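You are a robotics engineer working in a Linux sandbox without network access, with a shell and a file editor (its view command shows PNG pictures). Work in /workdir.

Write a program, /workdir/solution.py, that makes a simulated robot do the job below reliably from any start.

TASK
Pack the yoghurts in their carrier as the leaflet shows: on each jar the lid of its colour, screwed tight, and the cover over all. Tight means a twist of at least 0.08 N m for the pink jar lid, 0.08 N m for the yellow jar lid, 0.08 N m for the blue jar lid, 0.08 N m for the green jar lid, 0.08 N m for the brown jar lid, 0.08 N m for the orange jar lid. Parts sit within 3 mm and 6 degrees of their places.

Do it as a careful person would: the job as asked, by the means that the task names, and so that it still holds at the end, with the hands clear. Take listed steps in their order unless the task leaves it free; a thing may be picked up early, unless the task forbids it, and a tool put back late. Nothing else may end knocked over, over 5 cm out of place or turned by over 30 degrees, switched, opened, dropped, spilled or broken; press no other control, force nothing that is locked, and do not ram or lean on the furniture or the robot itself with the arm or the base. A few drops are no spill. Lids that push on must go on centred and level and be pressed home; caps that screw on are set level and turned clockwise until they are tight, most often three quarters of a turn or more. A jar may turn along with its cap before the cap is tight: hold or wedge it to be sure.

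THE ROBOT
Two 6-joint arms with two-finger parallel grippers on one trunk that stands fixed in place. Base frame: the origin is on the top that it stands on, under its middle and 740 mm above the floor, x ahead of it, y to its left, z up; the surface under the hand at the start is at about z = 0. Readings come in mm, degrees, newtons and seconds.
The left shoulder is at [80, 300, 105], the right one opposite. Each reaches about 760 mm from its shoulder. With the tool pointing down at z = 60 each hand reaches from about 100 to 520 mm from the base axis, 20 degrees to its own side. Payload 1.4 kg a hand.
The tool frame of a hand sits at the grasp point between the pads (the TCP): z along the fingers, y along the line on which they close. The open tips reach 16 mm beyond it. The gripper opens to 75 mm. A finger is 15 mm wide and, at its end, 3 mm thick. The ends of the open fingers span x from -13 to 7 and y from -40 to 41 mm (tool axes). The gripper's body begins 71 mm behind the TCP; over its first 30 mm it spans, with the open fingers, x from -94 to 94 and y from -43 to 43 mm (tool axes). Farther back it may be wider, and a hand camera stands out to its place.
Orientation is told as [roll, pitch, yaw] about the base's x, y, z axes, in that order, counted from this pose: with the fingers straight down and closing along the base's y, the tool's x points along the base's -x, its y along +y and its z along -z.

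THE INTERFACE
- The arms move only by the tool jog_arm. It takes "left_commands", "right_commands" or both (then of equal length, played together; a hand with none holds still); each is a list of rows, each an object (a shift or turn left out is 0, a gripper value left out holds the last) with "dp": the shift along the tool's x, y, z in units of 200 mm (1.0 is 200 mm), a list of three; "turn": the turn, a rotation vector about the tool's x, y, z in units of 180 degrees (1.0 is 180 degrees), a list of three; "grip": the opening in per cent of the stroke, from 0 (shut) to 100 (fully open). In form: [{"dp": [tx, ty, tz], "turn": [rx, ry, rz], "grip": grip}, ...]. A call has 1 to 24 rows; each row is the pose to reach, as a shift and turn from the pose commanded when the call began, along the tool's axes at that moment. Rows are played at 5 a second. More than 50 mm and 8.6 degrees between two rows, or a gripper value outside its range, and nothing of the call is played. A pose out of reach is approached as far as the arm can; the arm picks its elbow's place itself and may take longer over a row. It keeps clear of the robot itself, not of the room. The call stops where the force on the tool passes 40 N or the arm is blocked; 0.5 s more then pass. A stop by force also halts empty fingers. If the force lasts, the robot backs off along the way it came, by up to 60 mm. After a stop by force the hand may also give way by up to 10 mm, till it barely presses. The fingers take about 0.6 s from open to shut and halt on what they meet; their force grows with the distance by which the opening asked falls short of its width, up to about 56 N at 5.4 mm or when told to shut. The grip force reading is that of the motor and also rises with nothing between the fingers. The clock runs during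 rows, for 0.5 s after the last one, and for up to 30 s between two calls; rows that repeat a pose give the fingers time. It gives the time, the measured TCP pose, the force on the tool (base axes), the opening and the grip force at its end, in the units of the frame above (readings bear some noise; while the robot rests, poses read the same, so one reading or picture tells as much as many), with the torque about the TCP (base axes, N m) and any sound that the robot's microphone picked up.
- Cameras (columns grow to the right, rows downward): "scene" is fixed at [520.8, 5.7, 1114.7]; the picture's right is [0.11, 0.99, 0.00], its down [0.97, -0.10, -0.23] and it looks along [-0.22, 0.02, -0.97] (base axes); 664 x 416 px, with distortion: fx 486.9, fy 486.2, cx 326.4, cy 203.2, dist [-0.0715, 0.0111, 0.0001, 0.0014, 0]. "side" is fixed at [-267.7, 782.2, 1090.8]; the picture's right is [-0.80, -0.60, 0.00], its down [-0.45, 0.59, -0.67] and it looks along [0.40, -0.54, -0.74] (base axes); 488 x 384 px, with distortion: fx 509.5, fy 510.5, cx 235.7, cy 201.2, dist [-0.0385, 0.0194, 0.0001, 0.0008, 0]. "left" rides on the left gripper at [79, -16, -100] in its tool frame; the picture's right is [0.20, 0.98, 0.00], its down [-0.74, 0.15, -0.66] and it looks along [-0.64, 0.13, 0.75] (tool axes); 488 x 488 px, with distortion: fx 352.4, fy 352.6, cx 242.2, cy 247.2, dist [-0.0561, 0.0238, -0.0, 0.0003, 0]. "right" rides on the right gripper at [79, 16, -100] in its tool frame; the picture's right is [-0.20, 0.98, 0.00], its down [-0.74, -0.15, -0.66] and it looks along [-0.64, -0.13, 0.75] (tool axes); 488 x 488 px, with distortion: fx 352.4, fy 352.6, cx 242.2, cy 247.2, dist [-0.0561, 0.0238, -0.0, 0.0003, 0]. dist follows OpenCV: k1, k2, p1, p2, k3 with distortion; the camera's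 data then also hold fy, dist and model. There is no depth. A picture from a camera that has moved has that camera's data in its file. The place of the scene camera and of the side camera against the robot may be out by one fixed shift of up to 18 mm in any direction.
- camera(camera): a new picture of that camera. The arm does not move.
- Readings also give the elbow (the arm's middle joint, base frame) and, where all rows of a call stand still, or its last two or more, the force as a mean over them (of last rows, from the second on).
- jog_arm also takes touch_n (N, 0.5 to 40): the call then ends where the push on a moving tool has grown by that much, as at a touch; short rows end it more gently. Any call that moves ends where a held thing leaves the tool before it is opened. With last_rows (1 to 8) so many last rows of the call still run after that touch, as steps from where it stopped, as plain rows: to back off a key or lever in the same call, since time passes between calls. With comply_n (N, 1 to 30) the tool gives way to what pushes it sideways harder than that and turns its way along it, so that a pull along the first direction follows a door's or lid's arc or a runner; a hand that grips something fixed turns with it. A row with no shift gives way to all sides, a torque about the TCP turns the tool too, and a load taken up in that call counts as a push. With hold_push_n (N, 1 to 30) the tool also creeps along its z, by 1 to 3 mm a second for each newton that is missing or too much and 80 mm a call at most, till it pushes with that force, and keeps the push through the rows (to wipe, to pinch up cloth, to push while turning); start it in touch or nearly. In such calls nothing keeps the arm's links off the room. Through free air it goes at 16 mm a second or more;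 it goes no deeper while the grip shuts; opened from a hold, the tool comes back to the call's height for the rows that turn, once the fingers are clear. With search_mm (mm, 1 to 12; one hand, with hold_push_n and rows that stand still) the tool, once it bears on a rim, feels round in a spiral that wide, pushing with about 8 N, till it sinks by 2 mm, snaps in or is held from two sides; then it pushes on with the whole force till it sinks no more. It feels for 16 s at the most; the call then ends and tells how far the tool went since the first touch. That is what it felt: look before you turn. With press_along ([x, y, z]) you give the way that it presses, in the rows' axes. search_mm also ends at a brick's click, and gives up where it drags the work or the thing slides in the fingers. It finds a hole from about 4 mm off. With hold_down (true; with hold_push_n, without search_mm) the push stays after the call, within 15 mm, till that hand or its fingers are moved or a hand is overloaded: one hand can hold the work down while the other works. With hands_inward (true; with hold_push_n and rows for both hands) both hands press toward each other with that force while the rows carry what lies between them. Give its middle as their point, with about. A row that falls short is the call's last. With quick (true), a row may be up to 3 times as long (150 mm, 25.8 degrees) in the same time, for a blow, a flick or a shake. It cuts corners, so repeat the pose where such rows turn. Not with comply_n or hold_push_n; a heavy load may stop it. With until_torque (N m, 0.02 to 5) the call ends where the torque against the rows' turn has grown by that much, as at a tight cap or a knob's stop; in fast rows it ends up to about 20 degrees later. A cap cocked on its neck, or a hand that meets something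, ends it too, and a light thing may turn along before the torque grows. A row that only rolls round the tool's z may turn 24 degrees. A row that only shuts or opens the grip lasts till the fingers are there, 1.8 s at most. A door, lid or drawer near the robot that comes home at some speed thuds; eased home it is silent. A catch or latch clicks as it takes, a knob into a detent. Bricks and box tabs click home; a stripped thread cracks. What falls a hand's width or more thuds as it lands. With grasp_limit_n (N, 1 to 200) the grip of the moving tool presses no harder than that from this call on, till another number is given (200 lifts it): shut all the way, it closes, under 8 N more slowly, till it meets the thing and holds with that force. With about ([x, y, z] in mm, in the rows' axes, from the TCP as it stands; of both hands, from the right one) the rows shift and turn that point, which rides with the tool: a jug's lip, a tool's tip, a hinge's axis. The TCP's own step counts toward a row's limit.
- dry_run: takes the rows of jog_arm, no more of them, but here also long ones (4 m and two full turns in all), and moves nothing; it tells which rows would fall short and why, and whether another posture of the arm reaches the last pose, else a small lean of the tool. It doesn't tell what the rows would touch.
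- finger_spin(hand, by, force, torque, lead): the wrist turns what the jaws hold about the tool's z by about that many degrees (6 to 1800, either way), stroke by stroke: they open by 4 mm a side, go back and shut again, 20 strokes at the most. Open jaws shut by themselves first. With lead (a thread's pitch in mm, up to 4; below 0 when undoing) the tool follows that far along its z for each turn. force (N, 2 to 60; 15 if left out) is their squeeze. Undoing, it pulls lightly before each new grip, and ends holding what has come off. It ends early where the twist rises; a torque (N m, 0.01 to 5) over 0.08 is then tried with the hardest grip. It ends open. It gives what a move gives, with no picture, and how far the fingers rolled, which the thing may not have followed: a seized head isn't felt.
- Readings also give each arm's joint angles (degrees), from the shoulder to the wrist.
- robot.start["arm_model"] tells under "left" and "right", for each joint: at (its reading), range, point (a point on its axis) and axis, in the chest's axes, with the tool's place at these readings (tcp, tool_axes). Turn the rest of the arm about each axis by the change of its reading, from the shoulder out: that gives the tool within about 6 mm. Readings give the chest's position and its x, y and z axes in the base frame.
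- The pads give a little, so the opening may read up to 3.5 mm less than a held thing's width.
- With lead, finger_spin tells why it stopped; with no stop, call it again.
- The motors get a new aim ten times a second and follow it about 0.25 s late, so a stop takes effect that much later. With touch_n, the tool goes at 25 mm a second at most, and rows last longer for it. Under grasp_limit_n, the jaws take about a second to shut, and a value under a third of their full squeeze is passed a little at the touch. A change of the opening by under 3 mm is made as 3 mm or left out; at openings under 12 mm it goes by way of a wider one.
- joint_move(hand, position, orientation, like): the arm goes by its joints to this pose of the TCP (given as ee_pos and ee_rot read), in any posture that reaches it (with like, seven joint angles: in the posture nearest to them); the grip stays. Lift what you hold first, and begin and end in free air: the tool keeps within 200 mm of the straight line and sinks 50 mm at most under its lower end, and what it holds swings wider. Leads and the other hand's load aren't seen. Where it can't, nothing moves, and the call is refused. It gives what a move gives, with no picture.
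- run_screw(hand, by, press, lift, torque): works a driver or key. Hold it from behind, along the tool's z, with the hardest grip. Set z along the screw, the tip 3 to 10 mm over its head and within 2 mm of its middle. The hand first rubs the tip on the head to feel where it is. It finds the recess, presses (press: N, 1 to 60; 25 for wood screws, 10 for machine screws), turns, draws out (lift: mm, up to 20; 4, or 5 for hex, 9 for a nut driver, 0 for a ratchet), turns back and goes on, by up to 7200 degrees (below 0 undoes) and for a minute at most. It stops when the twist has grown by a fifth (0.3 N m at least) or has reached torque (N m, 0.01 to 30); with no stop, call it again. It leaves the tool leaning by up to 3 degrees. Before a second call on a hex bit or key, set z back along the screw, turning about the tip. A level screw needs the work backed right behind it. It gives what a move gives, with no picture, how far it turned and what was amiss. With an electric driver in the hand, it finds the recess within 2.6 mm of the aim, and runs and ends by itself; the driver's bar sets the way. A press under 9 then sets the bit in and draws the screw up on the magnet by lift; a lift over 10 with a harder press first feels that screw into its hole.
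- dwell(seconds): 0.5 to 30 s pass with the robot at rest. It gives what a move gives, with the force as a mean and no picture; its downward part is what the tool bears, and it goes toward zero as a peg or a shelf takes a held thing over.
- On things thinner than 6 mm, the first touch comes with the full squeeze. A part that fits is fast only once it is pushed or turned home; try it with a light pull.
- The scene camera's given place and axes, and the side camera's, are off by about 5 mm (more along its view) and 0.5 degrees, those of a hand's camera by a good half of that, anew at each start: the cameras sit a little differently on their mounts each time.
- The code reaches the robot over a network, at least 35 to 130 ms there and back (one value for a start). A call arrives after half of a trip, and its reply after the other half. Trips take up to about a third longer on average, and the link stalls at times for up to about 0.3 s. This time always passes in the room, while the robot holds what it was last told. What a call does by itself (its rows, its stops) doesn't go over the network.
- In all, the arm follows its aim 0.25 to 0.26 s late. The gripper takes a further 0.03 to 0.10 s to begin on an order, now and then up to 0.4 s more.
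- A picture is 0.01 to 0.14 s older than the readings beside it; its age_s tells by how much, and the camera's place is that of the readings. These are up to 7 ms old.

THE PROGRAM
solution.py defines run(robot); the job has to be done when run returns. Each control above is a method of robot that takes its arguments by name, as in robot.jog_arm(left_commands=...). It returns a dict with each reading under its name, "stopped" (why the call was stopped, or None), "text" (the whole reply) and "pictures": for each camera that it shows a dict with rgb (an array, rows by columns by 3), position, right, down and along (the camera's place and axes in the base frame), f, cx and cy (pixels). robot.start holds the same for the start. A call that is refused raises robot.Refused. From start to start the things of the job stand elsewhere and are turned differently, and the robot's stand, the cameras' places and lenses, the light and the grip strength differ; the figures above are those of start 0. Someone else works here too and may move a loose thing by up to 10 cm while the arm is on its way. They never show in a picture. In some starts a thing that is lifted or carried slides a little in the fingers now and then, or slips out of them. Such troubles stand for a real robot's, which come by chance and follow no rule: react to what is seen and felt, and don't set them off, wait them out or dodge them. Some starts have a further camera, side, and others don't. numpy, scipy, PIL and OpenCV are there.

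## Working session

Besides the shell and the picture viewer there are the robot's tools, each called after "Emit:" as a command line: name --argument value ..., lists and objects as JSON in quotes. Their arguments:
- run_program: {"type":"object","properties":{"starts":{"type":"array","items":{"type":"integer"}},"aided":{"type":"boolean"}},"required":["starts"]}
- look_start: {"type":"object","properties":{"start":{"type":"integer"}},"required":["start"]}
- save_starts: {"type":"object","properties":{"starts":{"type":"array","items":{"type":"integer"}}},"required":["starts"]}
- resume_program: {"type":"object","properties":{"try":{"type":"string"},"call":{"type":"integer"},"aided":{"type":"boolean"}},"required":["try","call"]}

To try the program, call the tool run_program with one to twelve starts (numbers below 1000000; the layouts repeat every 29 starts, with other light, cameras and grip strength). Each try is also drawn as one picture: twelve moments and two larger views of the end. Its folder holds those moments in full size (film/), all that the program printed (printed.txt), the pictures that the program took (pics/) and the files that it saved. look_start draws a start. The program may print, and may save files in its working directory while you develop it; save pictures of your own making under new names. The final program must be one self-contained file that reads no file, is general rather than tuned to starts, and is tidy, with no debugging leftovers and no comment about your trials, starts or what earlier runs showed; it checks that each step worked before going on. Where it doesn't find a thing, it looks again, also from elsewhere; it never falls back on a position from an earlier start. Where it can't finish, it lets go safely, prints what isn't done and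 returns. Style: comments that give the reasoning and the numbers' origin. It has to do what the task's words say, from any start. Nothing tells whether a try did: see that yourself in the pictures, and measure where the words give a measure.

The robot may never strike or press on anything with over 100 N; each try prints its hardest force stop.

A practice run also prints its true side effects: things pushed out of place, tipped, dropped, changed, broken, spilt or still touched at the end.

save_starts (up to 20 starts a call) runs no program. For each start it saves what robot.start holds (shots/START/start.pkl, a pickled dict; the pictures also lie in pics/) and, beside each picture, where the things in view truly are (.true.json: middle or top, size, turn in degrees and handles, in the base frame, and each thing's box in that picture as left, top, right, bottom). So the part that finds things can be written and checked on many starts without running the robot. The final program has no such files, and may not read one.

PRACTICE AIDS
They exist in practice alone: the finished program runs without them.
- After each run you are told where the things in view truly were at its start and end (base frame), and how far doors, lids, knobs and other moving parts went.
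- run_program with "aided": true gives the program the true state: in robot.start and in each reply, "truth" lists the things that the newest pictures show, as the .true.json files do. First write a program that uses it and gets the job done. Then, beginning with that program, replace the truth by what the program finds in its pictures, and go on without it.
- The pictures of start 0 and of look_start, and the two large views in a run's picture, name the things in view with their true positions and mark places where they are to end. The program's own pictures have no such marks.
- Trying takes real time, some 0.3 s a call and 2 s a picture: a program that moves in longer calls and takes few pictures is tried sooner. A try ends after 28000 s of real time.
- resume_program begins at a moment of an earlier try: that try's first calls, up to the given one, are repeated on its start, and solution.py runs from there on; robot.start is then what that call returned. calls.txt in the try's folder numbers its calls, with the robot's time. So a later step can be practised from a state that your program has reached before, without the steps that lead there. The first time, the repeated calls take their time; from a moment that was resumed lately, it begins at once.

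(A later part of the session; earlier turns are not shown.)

```bash
cd /workdir && wc -l src/*.py dev/*.py && cat build.sh && cat src/10_geometry.py src/20_room.py
```

```text
   129 src/10_geometry.py
   262 src/20_room.py
   231 src/30_arm.py
   274 src/40_view.py
   141 src/45_carrier.py
   260 src/50_pots.py
   124 src/55_table.py
   186 src/60_plan.py
   172 src/70_look.py
   259 src/75_track.py
   359 src/80_pack.py
    26 dev/data.py
    89 dev/rec.py
  2512 total
#!/bin/bash
# usage: build.sh            -> the plain program;  build.sh dev/a.py dev/b.py -> with practice hooks appended
cd /workdir; cat src/*.py "$@" > solution.py; python3 -m py_compile solution.py && wc -l solution.py
import collections
import itertools

import cv2
import numpy as np
from scipy.optimize import least_squares
from scipy.spatial.transform import Rotation


# ---------------------------------------------------------------- geometry
# Lengths are mm and angles degrees throughout. A pose is a 4 x 4 matrix; most helpers also take stacks of them.

def rot(axis, degrees):
    angle = np.radians(np.asarray(degrees, float))
    i, j = (axis + 1) % 3, (axis + 2) % 3
    R = np.zeros(angle.shape + (3, 3))
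    R[..., axis, axis] = 1
    R[..., i, i] = R[..., j, j] = np.cos(angle)
    R[..., j, i] = np.sin(angle)
    R[..., i, j] = -np.sin(angle)
    return R


def pose(R=np.eye(3), p=(0, 0, 0)):
    R, p = np.asarray(R, float), np.asarray(p, float)
    M = np.zeros(np.broadcast_shapes(R.shape[:-2], p.shape[:-1]) + (4, 4))
    M[..., :3, :3], M[..., :3, 3], M[..., 3, 3] = R, p, 1
    return M


def shift(x=0, y=0, z=0):
    return pose(p=np.stack(np.broadcast_arrays(x, y, z), -1))


def turn(axis, degrees):
    return pose(rot(axis, degrees))


def inv(M):
    R = np.swapaxes(M[..., :3, :3], -1, -2)
    return pose(R, -(R @ M[..., :3, 3:])[..., 0])


def carry(M, points):
    """The points (n x 3) as the pose, or each of a stack of poses, places them."""
    return points @ np.swapaxes(M[..., :3, :3], -1, -2) + M[..., None, :3, 3]


def twist(x):
    """The pose of a shift x[:3] and a rotation vector x[3:]."""
    return pose(Rotation.from_rotvec(np.array(x[3:6]), degrees=True).as_matrix(), x[:3])


def untwist(M):
    return np.r_[M[:3, 3], Rotation.from_matrix(M[:3, :3]).as_rotvec(degrees=True)]


def norm(v):
    return np.linalg.norm(v, axis=-1)


def unit(v):
    return v / np.maximum(norm(v)[..., None], 1e-9)


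def angle_between(a, b):
    return np.degrees(np.arccos(np.clip((unit(a) * unit(b)).sum(-1), -1, 1)))


def tilt(M):
    return np.degrees(np.arccos(np.clip(M[..., 2, 2], -1, 1)))


def heading(M):
    return np.degrees(np.arctan2(M[..., 1, 0] - M[..., 0, 1], M[..., 0, 0] + M[..., 1, 1]))


def wrap(degrees, period):
    return (degrees + period / 2) % period - period / 2


def combinations(*values):
    """One flat array for each list of values, together running through all their combinations."""
    return [a.ravel() for a in np.meshgrid(*values, indexing='ij')]


# ---------------------------------------------------------------- the arms' kinematics
# Link lengths and ranges are those of robot.start["arm_model"]. The six joints are: base yaw, shoulder, elbow,
# wrist pitch, wrist yaw and roll.

DOWN = np.diag([-1., 1., -1.])                  # the tool's axes at roll = pitch = yaw = 0
UPPER_ARM, FOREARM, FOREARM_BEND, WRIST = 264., 252.25, 13.76, 74.
WRIST_TO_TCP = np.array([44., 0., 166.3])
JOINT_MIN = np.array([-148., -88., 2., -88., -88., -118.])
JOINT_MAX = np.array([148., 118., 175., 88., 88., 118.])


def skeleton(base, q):
    """The tool's pose, the shoulder, elbow and two wrist points, and the wrist's forward axis."""
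    q = np.asarray(q, float)
    yaw = rot(2, q[..., 0])
    shoulder = base + 20 * yaw[..., 0]
    elbow = shoulder + UPPER_ARM * (yaw @ rot(1, q[..., 1]))[..., 2]
    wrist = elbow + FOREARM * (yaw @ rot(1, q[..., 1] + q[..., 2] - FOREARM_BEND))[..., 2]
    pitched = yaw @ rot(1, q[..., 1] + q[..., 2] + q[..., 3] - 180)
    hub = wrist - WRIST * pitched[..., 2]
    R = pitched @ rot(0, q[..., 4]) @ rot(2, q[..., 5]) @ DOWN
    return pose(R, hub + R @ WRIST_TO_TCP), shoulder, elbow, wrist, hub, pitched[..., 0]


def forward(base, q):
    return skeleton(base, q)[0]


def inverse(base, M):
    """The joint angles, elbow up, for a tool pose; NaN where it is too far. Ranges are not checked."""
    hub = M[..., :3, 3] - M[..., :3, :3] @ WRIST_TO_TCP - base
    yaw = np.degrees(np.arctan2(hub[..., 1], hub[..., 0]))
    N = rot(2, -yaw) @ M[..., :3, :3] @ DOWN
    pitch = np.arctan2(N[..., 0, 2], N[..., 2, 2])
    lean = np.degrees(-np.arcsin(np.clip(N[..., 1, 2], -1, 1)))
    roll = np.degrees(np.arctan2(N[..., 1, 0], N[..., 1, 1]))
    out = np.hypot(hub[..., 0], hub[..., 1]) - 20 + WRIST * np.sin(pitch)
    up = hub[..., 2] + WRIST * np.cos(pitch)
    cosine = (out ** 2 + up ** 2 - UPPER_ARM ** 2 - FOREARM ** 2) / (2 * UPPER_ARM * FOREARM)
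    bend = np.arccos(np.where(abs(cosine) <= 1, cosine, np.nan))
    shoulder = np.degrees(np.arctan2(out, up) - np.arctan2(FOREARM * np.sin(bend), UPPER_ARM + FOREARM * np.cos(bend)))
    elbow = np.degrees(bend) + FOREARM_BEND
    return np.stack([yaw, shoulder, elbow, np.degrees(pitch) + 180 - shoulder - elbow, lean, roll], -1)


# ---------------------------------------------------------------- shapes and clearances

class Prism:
    """A box whose upright edges are rounded: jars, lids, carrier, cover and arm links all have this form."""

    def __init__(self, at, half, radius=0.):
        self.at, self.half, self.radius = at, np.asarray(half, float), radius

    def distance(self, points):
        local = abs((points - self.at[:3, 3]) @ self.at[:3, :3]) - self.half
        x, y, z = local[..., 0] + self.radius, local[..., 1] + self.radius, local[..., 2]
        across = np.hypot(np.maximum(x, 0), np.maximum(y, 0)) + np.minimum(np.maximum(x, y), 0) - self.radius
        return np.hypot(np.maximum(across, 0), np.maximum(z, 0)) + np.minimum(np.maximum(across, z), 0)

    def bounds(self):
        reach = abs(self.at[:3, :3]) @ (self.half - [self.radius, self.radius, 0])
        reach += self.radius * np.hypot(self.at[:3, 0], self.at[:3, 1])
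        return self.at[:3, 3] - reach, self.at[:3, 3] + reach


def block(low, high):
    low, high = np.asarray(low, float), np.asarray(high, float)
    return Prism(pose(p=(low + high) / 2), (high - low) / 2)


def rod(a, b, radius):
    z = unit(b - a)
    x = unit(np.cross(z, np.eye(3)[np.argmin(abs(z))]))
    return Prism(pose(np.c_[x, np.cross(z, x), z], (a + b) / 2), (radius, radius, norm(b - a) / 2 + radius), radius)


AMPLE = 30.                                     # a gap wider than this is of no further interest


def gaps(balls, prisms):
    """The gap between each ball (x, y, z, radius) and the nearest prism."""
    flat = balls.reshape(-1, 4)
    x, y, z, radius = np.ascontiguousarray(flat.T)
    reach, gap = radius + AMPLE, np.full(len(flat), AMPLE)
    under = z - reach
    for prism in prisms:
        low, high = prism.bounds()
        near = np.flatnonzero(under < high[2])
        for values, axis in (y, 1), (x, 0), (z, 2):
            v, r = values[near], reach[near]
            near = near[(v + r > low[axis]) & (v - r < high[axis])]
        gap[near] = np.minimum(gap[near], prism.distance(flat[near, :3]) - radius[near])
    return gap.reshape(balls.shape[:-1])


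# A finger's cross sections in the tool frame, measured in hand-camera pictures: z, least x, thickness. The other
# edge runs straight at x = 7.
FINGER = np.array([[16, -4, 2.5], [14, -5, 3], [0, -18, 8], [-22, -36, 14.5], [-42, -55, 19.5], [-58, -88, 26]])
FINGER_EDGE = 7.
FULL_OPENING = 75.


def hand_balls(side, opening):
    """Balls that cover the hand, in the tool frame. The first ten are the finger tips."""
    balls = []
    for z, count in (14, 2), (6, 3), (-5, 3), (-19, 3), (-35, 4), (-53, 4):
        least, thickness = (np.interp(-z, -FINGER[:, 0], FINGER[:, k]) for k in (1, 2))
        r = max(thickness / 2, 2)
        balls += [(x, sign * (opening / 2 + r), z, r)
                  for x in np.linspace(least + r, FINGER_EDGE - r, count) for sign in (-1, 1)]
    balls += [(x, y, -83, 16) for x in (-81, -56, -31, -5) for y in (-30, 0, 30)]         # the fingers' rail
    balls += [(-44, 0, z, 34) for z in (-115, -150, -185)]                                # gripper and roll motors
    balls += [(95, -18 * side, -113, 20), (60, -12 * side, -122, 14), (20, -6 * side, -122, 14)]    # camera, stalk
    return np.array(balls, float)


TIPS = slice(0, 10)


def place_balls(M, balls):
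    centres = carry(M, balls[:, :3])
    return np.concatenate([centres, np.broadcast_to(balls[:, 3:], centres.shape[:-1] + (1,))], -1)


def link_balls(base, q):
    """Balls that cover the arm from the elbow to the wrist motors, with some millimetres to spare."""
    _, _, elbow, wrist, hub, ahead = skeleton(base, q)
    centres = [hub + 45 * ahead, hub + 80 * ahead] + [elbow + t * (wrist - elbow) for t in (0, .25, .5, .75, 1)]
    centres, radii = np.stack(centres, -2), np.c_[[36., 36, 68, 54, 48, 48, 48]]
    return np.concatenate([centres, np.broadcast_to(radii, centres.shape[:-1] + (1,))], -1)


# The things of the job, as measured in pictures. Each pose lies in the middle of the thing's bounding box, with z up
# when it stands upright.
JAR_HALF = np.array([25., 25., 37.5])
LID_RADIUS, LID_HALF = 24., 8.
CARRIER_HALF = np.array([118., 82., 18.])
COVER_HALF = np.array([116., 80., 44.])
BOARD_HALF = np.array([170., 400., 6.])
COVER_BODY, COVER_BAR = Prism(shift(z=-11), (115.8, 79.8, 33)), Prism(shift(z=34), (29.6, 8.2, 10))
SHAPES = {'jar': [Prism(shift(z=-7.5), (25, 25, 30), 8), Prism(shift(z=29), (21, 21, 8.5), 21)],
          'lid': [Prism(pose(), (LID_RADIUS, LID_RADIUS, LID_HALF), LID_RADIUS)],
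          'carrier': [Prism(pose(), CARRIER_HALF)], 'cover': [COVER_BODY, COVER_BAR]}
PERIODS = {'jar': 90, 'lid': 15, 'carrier': 180, 'cover': 180}      # turns after which each is alike; any, for a lid


def ball_grid(radius, *values):
    centres = np.array(combinations(*values), float).T
    return np.c_[centres, np.full(len(centres), radius)]


BALLS = {'jar': ball_grid(16, (-12, 12), (-12, 12), (-24, 0, 22)), 'lid': ball_grid(10, (-12, 0, 12), (-12, 0, 12), [0]),
         'cover': np.r_[ball_grid(12, np.linspace(-106, 106, 9), (-70, 70), [-34]),
                        ball_grid(12, (-106, 106), (-42, -14, 14, 42), [-34]),
                        ball_grid(12, (-106, 0, 106), (-70, 0, 70), [12])]}


class Thing:
    def __init__(self, kind, colour=None):
        self.kind, self.colour = kind, colour
        self.name = f'{colour} {kind}' if colour else kind
        self.at = None                          # its pose, while that is known and no hand holds it
        self.seat = None                        # its pose in the carrier's frame, once it is packed
        self.turned, self.tight = 0., False     # for a lid on its jar
        self.doubted, self.doubts = False, 0

    @property
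    def done(self):
        return self.tight if self.kind == 'lid' else self.seat is not None

    def doubt(self):
        """Marks it for a fresh look. If two of those found it where it was, it is just hard to see."""
        if self.doubts < 2:
            self.doubted, self.doubts = True, self.doubts + 1

    def prisms(self, at=None, less=0.):
        at = self.at if at is None else at
        return [Prism(at @ part.at, part.half - less, max(part.radius - less, 0)) for part in SHAPES[self.kind]]

    def alike(self, at, before):
        """Of the poses in which the thing looks as at the first, the one turned most like the second."""
        angle = heading(inv(at) @ before)
        return at @ turn(2, angle if self.kind == 'lid' else angle - wrap(angle, PERIODS[self.kind]))


class Room:
    """What the arms must keep clear of."""

    def __init__(self):
        self.things, self.arms = [], []
        self.board = None
        self.wall = shift(y=-450)               # until they are seen, these are taken to be nearer than ever
        self.leaflets = [shift(540, y) for y in (-230, 230)]

    def floors(self):
        if self.board is None:
            return [block((-500, -900, -300), (1200, 900, 2 * BOARD_HALF[2]))]
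        return [block((-500, -900, -300), (1200, 900, 0)), Prism(self.board, BOARD_HALF)]

    def floor_under(self, places):
        """The floor's height under each place, and how far it is from there to the board's rim."""
        inside = (BOARD_HALF[:2] - abs(carry(inv(self.board), places)[:, :2])).min(1)
        return 2 * BOARD_HALF[2] * (inside > 0), abs(inside)

    def fixtures(self):
        """The wall on the right, the leaflets that lean back by 30 degrees, the shelf over them, and on the left
        the space over the neighbouring table and chair."""
        leaflets = [Prism(foot @ turn(1, 30) @ shift(100, 0, 150), (100, 260, 250)) for foot in self.leaflets]
        return leaflets + [Prism(self.wall @ shift(0, -300, 500), (900, 300, 900)),
                           block((min(foot[0, 3] for foot in self.leaflets) - 10, -900, 375), (1200, 900, 450)),
                           block((-900, 600, 0), (60, 1500, 1500)), block((60, 740, 0), (1200, 1500, 1500))]

    def on_table(self, places):
        """Which places lie over the table and far enough from the wall and the leaflets to be a thing's middle."""
        free = gaps(np.c_[places, places[:, 2] / 5], self.fixtures()) > 6
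        return free & (places[:, 0] > -60) & (places[:, 1] < 520)

    def obstacles(self, arm, ignore=(), now=False):
        """The camera mast on the base's axis, the things, and the other arm as it is now or when it has made way."""
        prisms = [Prism(shift(0, 0, 30), (50, 50, 30), 50), block((-300, -35, 0), (35, 35, 1500))]
        prisms += [p for thing in self.things if thing.at is not None and thing not in ignore for p in thing.prisms()]
        for other in self.arms:
            for q in [] if other is arm else [other.q] if now else other.idle_postures():
                prisms += other.prisms(q) + (other.load_prisms(q) if other.held not in ignore else [])
        return prisms

    def clearance(self, arm, q, opening, load=None, ignore=(), grasping=False, now=False):
        """The narrowest gap round the arm and its load at each row of joint angles; negative if out of range.

        When grasping, the tips have to come close to the floor, and may even brush it."""
        q = np.asarray(q, float)
        flat = q.reshape(-1, 6)
        result = np.full(len(flat), -AMPLE)
        hand = hand_balls(arm.side, opening)
        balls = hand if load is None else np.r_[hand, load]
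        obstacles, allowed = self.fixtures() + self.obstacles(arm, ignore, now), np.flatnonzero(arm.slack(flat) > 0)
        for part in np.array_split(allowed, 1 + len(allowed) // 4000) if len(allowed) else ():
            tool, shoulder, elbow = skeleton(arm.base, flat[part])[:3]
            placed = place_balls(tool, balls)
            floor = gaps(placed, self.floors())
            if grasping:
                floor[:, TIPS] = 2.5 * (floor[:, TIPS] + 3.2)
            upper = unit(elbow - shoulder)[:, None]
            offset = placed[..., :3] - shoulder[:, None]
            along = np.clip((offset * upper).sum(-1, keepdims=True), 0, UPPER_ARM)
            own = norm(offset - along * upper) - placed[..., 3] - np.interp(along[..., 0], (0, 60), (52, 42))
            gap = np.minimum(np.minimum(floor, own), gaps(placed, obstacles + arm.pedestal())).min(1)
            result[part] = np.minimum(gap, gaps(link_balls(arm.base, flat[part]), obstacles + self.floors()).min(1))
        return result.reshape(q.shape[:-1])


def crowding(gap, wanted):
    """A cost that grows as a gap gets narrower than wanted."""
    return np.maximum(1 - gap / wanted, 0) ** 2


SAFE_HEIGHT = 104.                              # just over whatever may stand on the board unseen


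def altitude(arm, q, load=None):
    """The height of the lowest part of the hand and its load."""
    balls = hand_balls(arm.side, FULL_OPENING)
    balls = balls if load is None else np.r_[balls, load]
    return (arm.forward(q)[..., 2, :] @ np.c_[balls[:, :3], np.ones(len(balls))].T - balls[:, 3]).min(-1)


def raised(q, degrees):
    """Leaning the upper arm back lifts the hand and tips it outward."""
    return q + np.outer(degrees, [0, -1, 0, .5, 0, 0])


def route(room, arm, goal, opening):
    """Corners of a path in joint space from where the arm is to the goal, or None.

    The arm sags and swings by up to a centimetre, so the path keeps that far from everything, except near an end
    that is itself closer."""
    start, load = arm.clamp(arm.q), arm.load()
    ends = room.clearance(arm, np.array([start, goal]), opening, load, now=True)

    def costs(paths):
        lengths = norm(np.diff(paths, axis=1) * [8, 7, 6, 4, 3, 2])          # about the mm that each degree sweeps
        steps = np.linspace(0, 1, int(np.clip(lengths.max() / 22, 4, 36)))
        q = (paths[:, :-1, None] + steps[:, None] * np.diff(paths, axis=1)[:, :, None]).reshape(len(paths), -1, 6)
        gone = ((np.cumsum(lengths, 1) - lengths)[..., None] + steps * lengths[..., None]).reshape(len(paths), -1)
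        total = lengths.sum(1)
        needed = np.minimum(12, np.minimum(ends[0] - 3 + .1 * gone, ends[1] - 3 + .1 * (total[:, None] - gone)))
        gap = room.clearance(arm, q, opening, load, now=True)
        risk = 3 * crowding(gap, 25) + np.clip((SAFE_HEIGHT + 10 - altitude(arm, q, load)) / 8, 0, 5)
        cost = total + (risk * np.repeat(lengths, len(steps), 1)).sum(1) / len(steps)
        return np.where((gap >= needed).all(1), cost, np.inf)

    first, second = combinations([0, 5, 10, 17, 26], [0, 5, 10, 17, 26])
    corners = np.stack([raised(start, first), raised(goal, second)], 1)
    random = np.random.default_rng(0)
    for spread in 0, 1, 1, 2, 2, 3, 3:
        if spread:
            mix = random.uniform(0, .5, (60, 2, 1)) ** 2
            corners = np.stack([start, goal]) + mix * np.stack([goal - start, start - goal])
            corners += spread * random.normal([0, -8, -2, 4, 0, 0], [5, 6, 8, 8, 8, 12], (60, 2, 6))
        paths = np.concatenate([np.tile(start, (len(corners), 1, 1)), arm.clamp(corners),
                                np.tile(goal, (len(corners), 1, 1))], 1)
        cost = costs(paths)
        if np.isfinite(cost.min()):
            return paths[np.argmin(cost)]
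    return None
```

```bash
cd /workdir && cat src/30_arm.py src/40_view.py
```

```text
# ---------------------------------------------------------------- driving an arm

PARKED = np.array([0., -55., 118., 75., 0., 0.])                # folded back over the arm's own base


class Trouble(Exception):
    """A step did not go as planned."""


def rocking(degrees):
    """Offsets from the aim for all joints. Each lasts two rows, as the motors follow a quarter second late."""
    return np.outer(np.repeat(degrees, 2), [.7, 1, 1, 1, 1, 1])


class Link:
    """The robot and its latest readings."""

    def __init__(self, robot):
        self.robot, self.readings = robot, dict(robot.start)

    def call(self, control, **arguments):
        try:
            reply = getattr(self.robot, control)(**arguments)
        except self.robot.Refused as refusal:
            raise Trouble(f'{control} was refused: {refusal}')
        self.readings.update(reply)
        return reply


class Arm:
    """One arm. Its true joint angles q are the read ones plus offsets, and its true base lies a little off the told
    one. Both are found by looking at the carrier."""

    def __init__(self, link, name):
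        self.link, self.name, self.side = link, name, 1 if name == 'left' else -1
        self.base = self.told_base = np.array([60., 300. * self.side, 105.])
        self.offsets = np.zeros(6)
        self.mount = np.zeros(6)                # how the camera truly sits, against its told place in the tool frame
        self.white = np.zeros(3)                # the log of the colour in which that camera shows white
        self.aim = self.read_pose()             # the pose commanded last; rows count from it
        self.aim_known = False
        self.first_q = self.q
        self.landmark = None                    # the carrier's pose as this arm's camera has been finding it
        self.held, self.grip = None, None       # the thing in the hand, and its pose in the tool frame

    def reading(self, key):
        return self.link.readings[f'{self.name}_{key}']

    def read_pose(self):
        return pose(Rotation.from_euler('xyz', self.reading('ee_rot'), degrees=True).as_matrix() @ DOWN,
                    self.reading('ee_pos'))

    @property
    def q(self):
        return inverse(self.told_base, self.read_pose()) + self.offsets

    @property
    def tool(self):
        return self.forward(self.q)

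    @property
    def width(self):
        return self.reading('gripper_width')

    def forward(self, q):
        return forward(self.base, q)

    def solve(self, M):
        return inverse(self.base, M)

    def limits(self):
        """The ranges, less two degrees, as both the readings and the true angles have to keep to them."""
        low, high = JOINT_MIN + np.maximum(self.offsets, 0) + 2, JOINT_MAX + np.minimum(self.offsets, 0) - 2
        low[2] = FOREARM_BEND + 16              # a nearly straight elbow could tip over
        return low, high

    def clamp(self, q):
        low, high = self.limits()
        return np.clip(q, low + .1, high - .1)

    def slack(self, q):
        """Degrees left to the nearest end of a range; negative where there is no solution."""
        low, high = self.limits()
        return np.nan_to_num(np.minimum(q - low, high - q).min(-1), nan=-1)

    def pedestal(self):
        x, y, _ = self.base
        return [Prism(shift(x, y, 82), (48, 48, 82), 48), block((x - 46, y - 110, 0), (x + 46, y + 110, 20))]

    def load(self):
        """Balls round what the hand holds, in the tool frame."""
        return place_balls(self.grip, BALLS[self.held.kind]) if self.held else None

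    @property
    def parked(self):
        return abs(self.q - PARKED).max() < 6

    @property
    def has_cover(self):
        return self.held is not None and self.held.kind == 'cover'

    def idle_postures(self):
        """Where the arm is while the other one works. With the cover it stays to be looked at, and then sinks."""
        if not self.has_cover:
            return [PARKED]
        return [q for q in self.solve(shift(z=[0, -40, -80]) @ self.tool) if np.isfinite(q).all()]

    def trunk(self, q):
        _, shoulder, elbow, wrist, _, _ = skeleton(self.base, q)
        return self.pedestal() + [rod(shoulder, elbow, 45), rod(elbow, wrist, 45)]

    def prisms(self, q):
        tool, _, _, _, hub, ahead = skeleton(self.base, q)
        hand = [rod(hub, hub + 75 * ahead, 38), Prism(tool @ shift(5, 0, -145), (105, 60, 85), 30),
                Prism(tool @ shift(-22, 0, -22), (34, self.width / 2 + 20, 40), 10)]
        return self.trunk(q) + hand

    def load_prisms(self, q):
        return self.held.prisms(self.forward(q) @ self.grip) if self.held else []

    def commands(self, q, opening):
        steps = [untwist(step) for step in inv(self.aim) @ forward(self.told_base, q - self.offsets)]
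        grip = {} if opening is None else {'grip': 100 * opening / FULL_OPENING}
        return {f'{self.name}_commands': [{'dp': (step[:3] / 200).tolist(), 'turn': (step[3:] / 180).tolist(), **grip}
                                          for step in steps]}

    def would_go(self, poses, opening):
        """The robot keeps a margin round itself that only it knows exactly."""
        q = self.solve(poses)
        return 'body' not in self.link.call('dry_run', **self.commands(np.r_[raised(q[0], [20, 10]), q], opening))['text']

    def play(self, q, opening=None, **options):
        """Plays rows given as true joint angles, and tells why they were stopped, if they were."""
        for part in np.array_split(q, -(-len(q) // 24)):
            reply = self.link.call('jog_arm', **self.commands(part, opening), **options)
            self.aim = forward(self.told_base, part[-1] - self.offsets)
            stopped = reply['stopped'] or ('a row fell short' if 'out of reach' in reply['text'] else None)
            if stopped:
                self.aim, self.aim_known = self.read_pose(), False
                return stopped
        return None

    @property
    def q_aim(self):
        return inverse(self.told_base, self.aim) + self.offsets

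    def rows_along(self, corners, step):
        """Rows along a path in joint space, within a row's limits, starting and ending gently."""
        fine = np.concatenate([np.linspace(a, b, 40) for a, b in zip(corners[:-1], corners[1:])])
        tools = self.forward(fine)
        moves = inv(tools[:-1]) @ tools[1:]
        turns = np.degrees(np.arccos(np.clip((np.trace(moves, axis1=1, axis2=2) - 2) / 2, -1, 1)))
        gone = np.r_[0, np.cumsum(np.maximum(norm(moves[:, :3, 3]) / step, turns / 7.5) + 1e-9)]
        count = int(np.ceil(gone[-1]))
        shares = np.cumsum([.5] + [1] * (count - 1) + [.5])
        return np.stack([np.interp(shares / shares[-1] * gone[-1], gone, joint) for joint in fine.T], 1)

    def follow_rows(self, q, opening=None):
        stopped = self.play(q, opening)
        if stopped:
            raise Trouble(f'the {self.name} arm was stopped: {stopped}')

    def follow(self, corners, step=40., opening=None):
        self.follow_rows(self.rows_along([self.q_aim, *corners], step), opening)

    def straight(self, M, step=15.):
        """Moves the aim along a straight line to a pose."""
        start = self.forward(self.q_aim)
        way = untwist(inv(start) @ M)
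        q = self.solve(np.array([start @ twist(way * t) for t in np.linspace(0, 1, 7)[1:]]))
        if np.isnan(q).any():
            raise Trouble(f'a straight move is out of the {self.name} arm\'s reach')
        self.follow(self.clamp(q), step)

    def nudge(self, x=0, y=0, z=0, step=15.):
        self.straight(shift(x, y, z) @ self.forward(self.q_aim), step)

    def aim_for(self, M):
        """The joint angles to aim at for the tool to get to a pose, given how far the soft arm is off its aim."""
        q = self.solve(M)
        if np.isnan(q).any():
            raise Trouble(f'a pose is out of the {self.name} arm\'s reach')
        return self.clamp(q + self.q_aim - self.q)

    def miss(self, M):
        return norm(self.tool[:3, 3] - M[:3, 3])

    def steer(self, M, tolerance=2.):
        """Takes the tool straight to a pose. Friction leaves it up to 5 mm off; more means that it met something."""
        for _ in range(3):
            self.straight(self.forward(self.aim_for(M)))
            if self.miss(M) > 9:
                raise Trouble(f'the {self.name} hand met something on its way')
            if self.miss(M) < tolerance:
                return

    def settle(self, M):
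        """Takes the tool to a pose close by within a millimetre. The joints stick within half a degree of their
        aim, so they are rocked by a little more than that, and then ever less."""
        if self.miss(M) > 9 or norm(untwist(inv(self.tool) @ M)[3:]) > 4:
            self.steer(M, 9)
        for _ in range(3):
            self.follow_rows(self.aim_for(M) + rocking([.85, -.72, .6, -.5, .4, -.3, 0]))
            if self.miss(M) < 1:
                return

    def glide(self, poses):
        """Takes the settled tool slowly through poses close by. Rocked by as much as they stick, the joints don't lag."""
        corners = np.array([self.q_aim] + [self.aim_for(M) for M in poses])
        rows = np.stack([np.interp(np.arange(1, 25), np.linspace(0, 22, len(corners)), joint) for joint in corners.T], 1)
        self.follow_rows(rows + rocking([*np.resize([.55, -.55], 11), 0]))

    def set_opening(self, opening, **options):
        stopped = self.link.call('jog_arm', **{f'{self.name}_commands': [{'grip': 100 * opening / FULL_OPENING}] * 2},
                                 **options)['stopped']
        if stopped:
            self.aim, self.aim_known = self.read_pose(), False

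    def find_aim(self):
        """Rows count from the commanded pose, which no reading tells after a stop. In free air a move by the
        joints, which takes an absolute pose, makes it known again."""
        if not self.aim_known:
            here = self.read_pose()
            angles = Rotation.from_matrix(here[:3, :3] @ DOWN).as_euler('xyz', degrees=True)
            try:
                self.link.call('joint_move', hand=self.name, position=here[:3, 3].tolist(), orientation=angles.tolist())
            except Trouble:
                return
            self.aim, self.aim_known = here, True


# ---------------------------------------------------------------- pictures

def told_eye(side):
    """The told pose of a hand camera in the tool frame (x right, y down, z along its view)."""
    return twist((78.6, -16.2, -99., -34.33, -27.98, 74.72) if side > 0 else (78.6, 16.3, -99.4, -29.49, -36.2, 96.87))


def sample(image, pixels):
    flat = np.clip(pixels.reshape(-1, 2), -1, 4000).astype(np.float32)
    count = len(flat)
    flat = np.resize(flat, (count // 1000 + 1, 1000, 2))        # remap takes no very long rows
    values = cv2.remap(image, flat, None, cv2.INTER_LINEAR, borderMode=cv2.BORDER_REPLICATE)
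    return values.reshape((-1,) + image.shape[2:])[:count].reshape(pixels.shape[:-1] + image.shape[2:])


# Measured tints. Each spreads along a line, from its glossy to its shaded look.
TINTS = {'pink': ((.45, .22), (.68, .3)), 'yellow': ((.06, -.6), (.2, -1.5)), 'blue': ((-.16, .42), (-.47, .7)),
         'green': ((-.4, -.5), (-.7, -.72)), 'brown': ((.3, -.13), (.44, -.38)), 'orange': ((.42, -.55), (.66, -1.15)),
         'sheen': ((.33, -.17), (.45, -.5)), 'grey to wood': ((-.15, .18), (.21, -.3)),
         'berry yoghurts': ((-.01, .28), (.19, .08)), 'green and yellow yoghurt': ((-.05, -.23), (.06, -.3)),
         'chocolate yoghurt': ((.15, -.1), (.24, -.22))}


def off_line(tints, start, end):
    x, y, (dx, dy) = tints[..., 0] - start[0], tints[..., 1] - start[1], (end[0] - start[0], end[1] - start[1])
    along = np.clip((x * dx + y * dy) / (dx * dx + dy * dy), 0, 1)
    return np.hypot(x - along * dx, y - along * dy)


class View:
    """One picture of a hand camera."""

    recent = collections.OrderedDict()          # images made from pictures; keeping all would fill the memory

    def __init__(self, arm, picture, blockers=()):
        self.arm, self.opening = arm, arm.width
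        self.blockers = list(blockers)          # prisms round the parts of the robot that hide things from it
        self.rgb = picture['rgb']
        self.focal = np.array([picture['f'], picture.get('fy', picture['f'])])
        self.centre = np.array([picture['cx'], picture['cy']])
        self.distortion = np.asarray(picture.get('dist', np.zeros(5)), float)
        told = pose(np.c_[picture['right'], picture['down'], picture['along']], picture['position'])
        self.q_read = inverse(arm.told_base, told @ inv(told_eye(arm.side)))
        self.update()

    def update(self):
        """Works out what depends on the arm's calibration."""
        self.eye = twist(self.arm.mount) @ told_eye(self.arm.side)
        self.tool = self.arm.forward(self.q_read + self.arm.offsets)
        self.at = self.tool @ self.eye
        self.stamp, self.colours = object(), None

    def pixels(self, points):
        """Where points given in the camera's frame show in the picture."""
        xy = points[..., :2] / np.maximum(points[..., 2:], 1)
        x, y = xy[..., 0], xy[..., 1]
        k1, k2, p1, p2 = self.distortion[:4]
        r2 = np.minimum(x * x + y * y, 2)       # beyond the picture's corners the polynomial means nothing
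        k = 1 + k1 * r2 + k2 * r2 * r2
        bent = np.stack([x * k + 2 * p1 * x * y + p2 * (r2 + 2 * x * x),
                         y * k + p1 * (r2 + 2 * y * y) + 2 * p2 * x * y], -1)
        return np.where(points[..., 2:] > 1, bent * self.focal + self.centre, -1000.)

    def project(self, points):
        return self.pixels((points - self.at[:3, 3]) @ self.at[:3, :3])

    def rays(self, pixels):
        K = np.array([[self.focal[0], 0, self.centre[0]], [0, self.focal[1], self.centre[1]], [0, 0, 1]])
        xy = cv2.undistortPoints(np.reshape(pixels, (-1, 1, 2)).astype(float), K, self.distortion)[:, 0]
        return np.c_[xy, np.ones(len(xy))] @ self.at[:3, :3].T

    def on_level(self, pixels, z):
        """The points at height z that show at these pixels."""
        rays = self.rays(pixels)
        return self.at[:3, 3] + rays * ((z - self.at[2, 3]) / np.minimum(rays[:, 2], -1e-3))[:, None]

    def cached(self, key, make):
        key = self.stamp, key
        View.recent[key] = image = View.recent.pop(key) if key in View.recent else make()
        if len(View.recent) > 45:
            View.recent.popitem(last=False)
        return image

    def hand_mask(self):
        """1 where the picture shows the room, 0 on the fingers, their rail and the picture's rim."""
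        mask = np.zeros(self.rgb.shape[:2], np.uint8)
        mask[2:-2, 2:-2] = 1
        parts = [np.array([(x, sign * (self.opening / 2 + y), z) for z, least, thickness in pair
                           for x in (least, FINGER_EDGE) for y in (0, thickness)])
                 for sign in (-1, 1) for pair in zip(FINGER[:-1], FINGER[1:])]
        parts.append(np.array(combinations((-94, 9), (-62, 62), (-70, -100))).T)
        for corners in parts:
            seen = self.pixels(carry(inv(self.eye), corners))
            hull = cv2.convexHull(np.round(seen).astype(np.int32))
            cv2.fillConvexPoly(mask, hull, 0)
            cv2.polylines(mask, [hull], True, 0, 5 if self.arm.mount.any() else 24)
        return mask.astype(np.float32)

    @property
    def free(self):
        return self.cached('free', self.hand_mask)

    @property
    def smooth(self):
        return self.cached('smooth', lambda: cv2.GaussianBlur(self.rgb.astype(np.float32), (0, 0), .7))

    @property
    def lightness(self):
        """High on white things only, whatever the exposure: the log of the weakest colour."""
        return self.cached('lightness', lambda: np.log(self.smooth.min(2) + 20))

    @property
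    def tint(self):
        """The logs of red and of blue over green: zero on white, and much the same in light and shade."""
        def make():
            logs = np.log(self.smooth + 4) - self.arm.white
            return (logs[..., ::2] - logs[..., 1:2]).astype(np.float32)
        return self.cached('tint', make)

    @property
    def blueness(self):
        return self.cached('blueness', lambda: self.tint[..., 1] - self.tint[..., 0])

    def sort_colours(self):
        away = {key: off_line(self.tint, *ends) for key, ends in TINTS.items()}
        # Orange under a sheen has the tint of brown, but brown is darker than most of a picture.
        bright = np.log((self.smooth[..., 0] + 4) / np.float32(np.percentile(self.smooth[::4, ::4, 0] + 4, 75)))
        away['brown'] += .6 * np.maximum(bright + .2, 0)
        away['orange'] = np.minimum(away['orange'], away.pop('sheen') + .6 * np.maximum(-bright, 0))
        first = second = np.full_like(bright, np.inf)
        for values in away.values():
            first, second = np.minimum(first, values), np.minimum(second, np.maximum(first, values))
        for key in POCKETS:
            other = np.where(away[key] > first, first, second)
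            yield key, (255 * np.clip(1.8 * other / (other + away[key] + .01) - .45, 0, 1)).astype(np.uint8)

    def colour(self, name):
        """1 where the picture has the colour of this lid and label, falling to 0 toward any other known tint."""
        self.colours = self.colours or dict(self.sort_colours())
        return self.cached(name, lambda: self.colours[name] / np.float32(255))


def sweet_poses(arm, target, distances):
    """Tool poses from which the camera sees the target in the part of its picture that the fingers leave free."""
    target = np.asarray(target, float)
    outward = target - arm.base
    bearing, slant, spin, distance = combinations(np.arange(-180, 180, 20), (0, 12, 24, 36, 48, 60),
                                                  np.arange(-180, 180, 30), distances)
    ray = rot(2, np.degrees(np.arctan2(outward[1], outward[0])) + bearing) @ rot(1, -slant)
    R = ray @ rot(2, spin) @ DOWN @ rot(1, 21)  # that part lies 21 degrees off the tool's z
    camera = target + distance[:, None] * ray[..., 2]
    return pose(R, camera - R @ told_eye(arm.side)[:3, 3])


# ---------------------------------------------------------------- fitting a shape's edges to pictures

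class Edges:
    """Points on edges of a shape, in its own frame, with each edge's direction and a way toward the side on which
    the image is high. A step of less than `least` in the image counts as no edge.

    With `sharp`, any change of colour in the picture counts as a step as long as the image is high beside it."""

    def __init__(self, points, along, inward, image, least, weight=1., sharp=False):
        self.points, self.along, self.inward = points, along, inward
        self.image, self.least, self.weight, self.sharp = image, least, weight, sharp


def hidden(view, points, prisms):
    """Which points lie behind one of the prisms. Each line of sight is probed where it passes the prism."""
    way, length = unit(view.at[:3, 3] - points), norm(view.at[:3, 3] - points)
    result = np.zeros(len(points), bool)
    for prism in [*prisms, *view.blockers]:
        offset, size = prism.at[:3, 3] - points, norm(prism.half)
        along = (offset * way).sum(1)
        near = np.flatnonzero((norm(offset - along[:, None] * way) < size) & (along > -size) & ~result)
        if len(near):
            steps = np.clip(along[near, None] + np.linspace(-size, size, 19), 4, length[near, None])
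            result[near] = (prism.distance(points[near, None] + way[near, None] * steps[..., None]) < 1.5).any(1)
    return result


def seek_edges(view, at, edges, reach, prisms):
    """Looks across each edge for the steepest step within reach (pixels).

    Gives the points that can be seen, the pixels of their steps, the normals there, and which have a step."""
    points = carry(at, edges.points)
    pixels = view.project(points)
    along = unit(view.project(points + edges.along @ at[:3, :3].T) - pixels)
    normals = along[:, ::-1] * [1, -1]
    inward = view.project(points + edges.inward @ at[:3, :3].T) - pixels
    normals *= np.where((inward * normals).sum(1) < 0, -1, 1)[:, None]
    pitch = max(.5, reach / 8)
    offsets = np.arange(-round(reach / pitch) - 3, round(reach / pitch) + 4) * pitch
    across = pixels[:, None] + offsets[:, None] * normals[:, None]
    free = sample(view.free, across) > .99
    seen = free[:, abs(offsets) < 2.1].all(1) & ~hidden(view, points, prisms)
    profile = sample(edges.image, across)
    steps = profile[:, 4:] - profile[:, :-4]
    if edges.sharp:
        rgb = sample(view.smooth, across)
        inner = sample(edges.image, across[:, 4:] + normals[:, None])
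        steps = inner * norm(rgb[:, 4:] - rgb[:, :-4]) / (rgb.mean((1, 2)) + 20)[:, None]
    steps *= free[:, 4:] & free[:, :-4]
    offsets = offsets[2:-2]
    k = 1 + (steps * (1 - .4 * (offsets / reach) ** 2))[:, 1:-1].argmax(1)          # prefer the nearer of two steps
    before, peak, after = (steps[np.arange(len(k)), k + d] for d in (-1, 0, 1))
    offset = offsets[k] + pitch * np.clip(.5 * (before - after) / np.minimum(before - 2 * peak + after, -1e-6), -1, 1)
    return edges.points[seen], (pixels + offset[:, None] * normals)[seen], normals[seen], (peak > edges.least)[seen]


NUDGES = np.array([twist(x) for x in np.r_[np.zeros((1, 6)), .1 * np.eye(6)]])


def snap(at, views, outline, reaches, prior=None, prisms=()):
    """Moves a pose until the shape's edges lie on steps in the views, searching ever less far (reaches, in mm).

    outline(at, view) lists the shape's Edges; prior(poses) gives further residuals, in standard deviations. The
    last view is trusted; calibration leaves each of the others about 2 mm off against it.
    Returns the pose, and for each view how many edge points lie on a step and how many can be seen."""
    shifts = np.zeros((len(views), 3))
    stiffness = np.r_[[.004] * 6, [1 / 2 ** 2] * (shifts.size - 3), [1e6] * 3]
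    for reach in reaches:
        found = []
        for k, view in enumerate(views):
            own = at @ shift(*shifts[k])
            far = max(reach * view.focal[0] / max(norm(at[:3, 3] - view.at[:3, 3]), 60), 2)         # in pixels
            found += [(k, far, edges.weight, *seek_edges(view, own, edges, far, prisms))
                      for edges in outline(own, view) if len(edges.points)]
        for _ in range(3):
            near = at @ NUDGES
            parts = [] if prior is None else [(len(views) - 1, prior(near))]
            for k, far, weight, points, steps, normals, good in found:
                pixels = views[k].project(carry(near, points[good] + shifts[k]))
                miss = ((pixels - steps[good]) * normals[good]).sum(-1)
                # Errors along an edge are alike, so a point is trusted to 1.5 pixels only; far ones are outliers.
                parts.append((k, miss * weight / 1.5 / np.sqrt(1 + (miss[0] / (.25 * far)) ** 2)))
            curvature, gradient = np.diag(stiffness), stiffness * np.r_[np.zeros(6), shifts.ravel()]
            for k, rows in parts:
                slopes = np.zeros((len(stiffness), rows.shape[1]))
                slopes[:6] = (rows[1:] - rows[0]) / .1
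                slopes[6 + 3 * k:9 + 3 * k] = slopes[:3]
                curvature += slopes @ slopes.T
                gradient += slopes @ rows[0]
            step = -np.linalg.solve(curvature, gradient)
            at, shifts = at @ twist(step[:6]), shifts + step[6:].reshape(-1, 3)
    support = np.zeros((len(views), 2))
    for k, far, weight, points, steps, normals, good in found:
        miss = ((views[k].project(carry(at, points + shifts[k])) - steps) * normals).sum(-1)
        support[k] += weight * np.array([(good & (abs(miss) < .6 * far)).sum(), len(points)])
    return at, support


def staying_near(at, mm, degrees):
    """A prior for poses close to this one."""
    def residuals(poses):
        off = inv(at) @ poses
        return np.c_[off[:, :3, 3] / mm, np.degrees(off[:, (2, 0, 1), (1, 2, 0)]) / degrees]
    return residuals


def rectangle(half_x, half_y, z, spacing, middle=(0, 0)):
    """Points along a level rectangle's sides, with the outward normals there."""
    points, normals = [], []
    for normal in np.array([(1, 0), (-1, 0), (0, 1), (0, -1)]):
        half = abs(normal[::-1]) @ (half_x, half_y)
        for t in np.linspace(5 - half, half - 5, max(int(2 * half / spacing), 2)):
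            points.append((*(middle + normal * (half_x, half_y) + t * abs(normal[::-1])), z))
            normals.append((*normal, 0.))
    return np.array(points), np.array(normals)


UP = np.array([0., 0., 1.])
```

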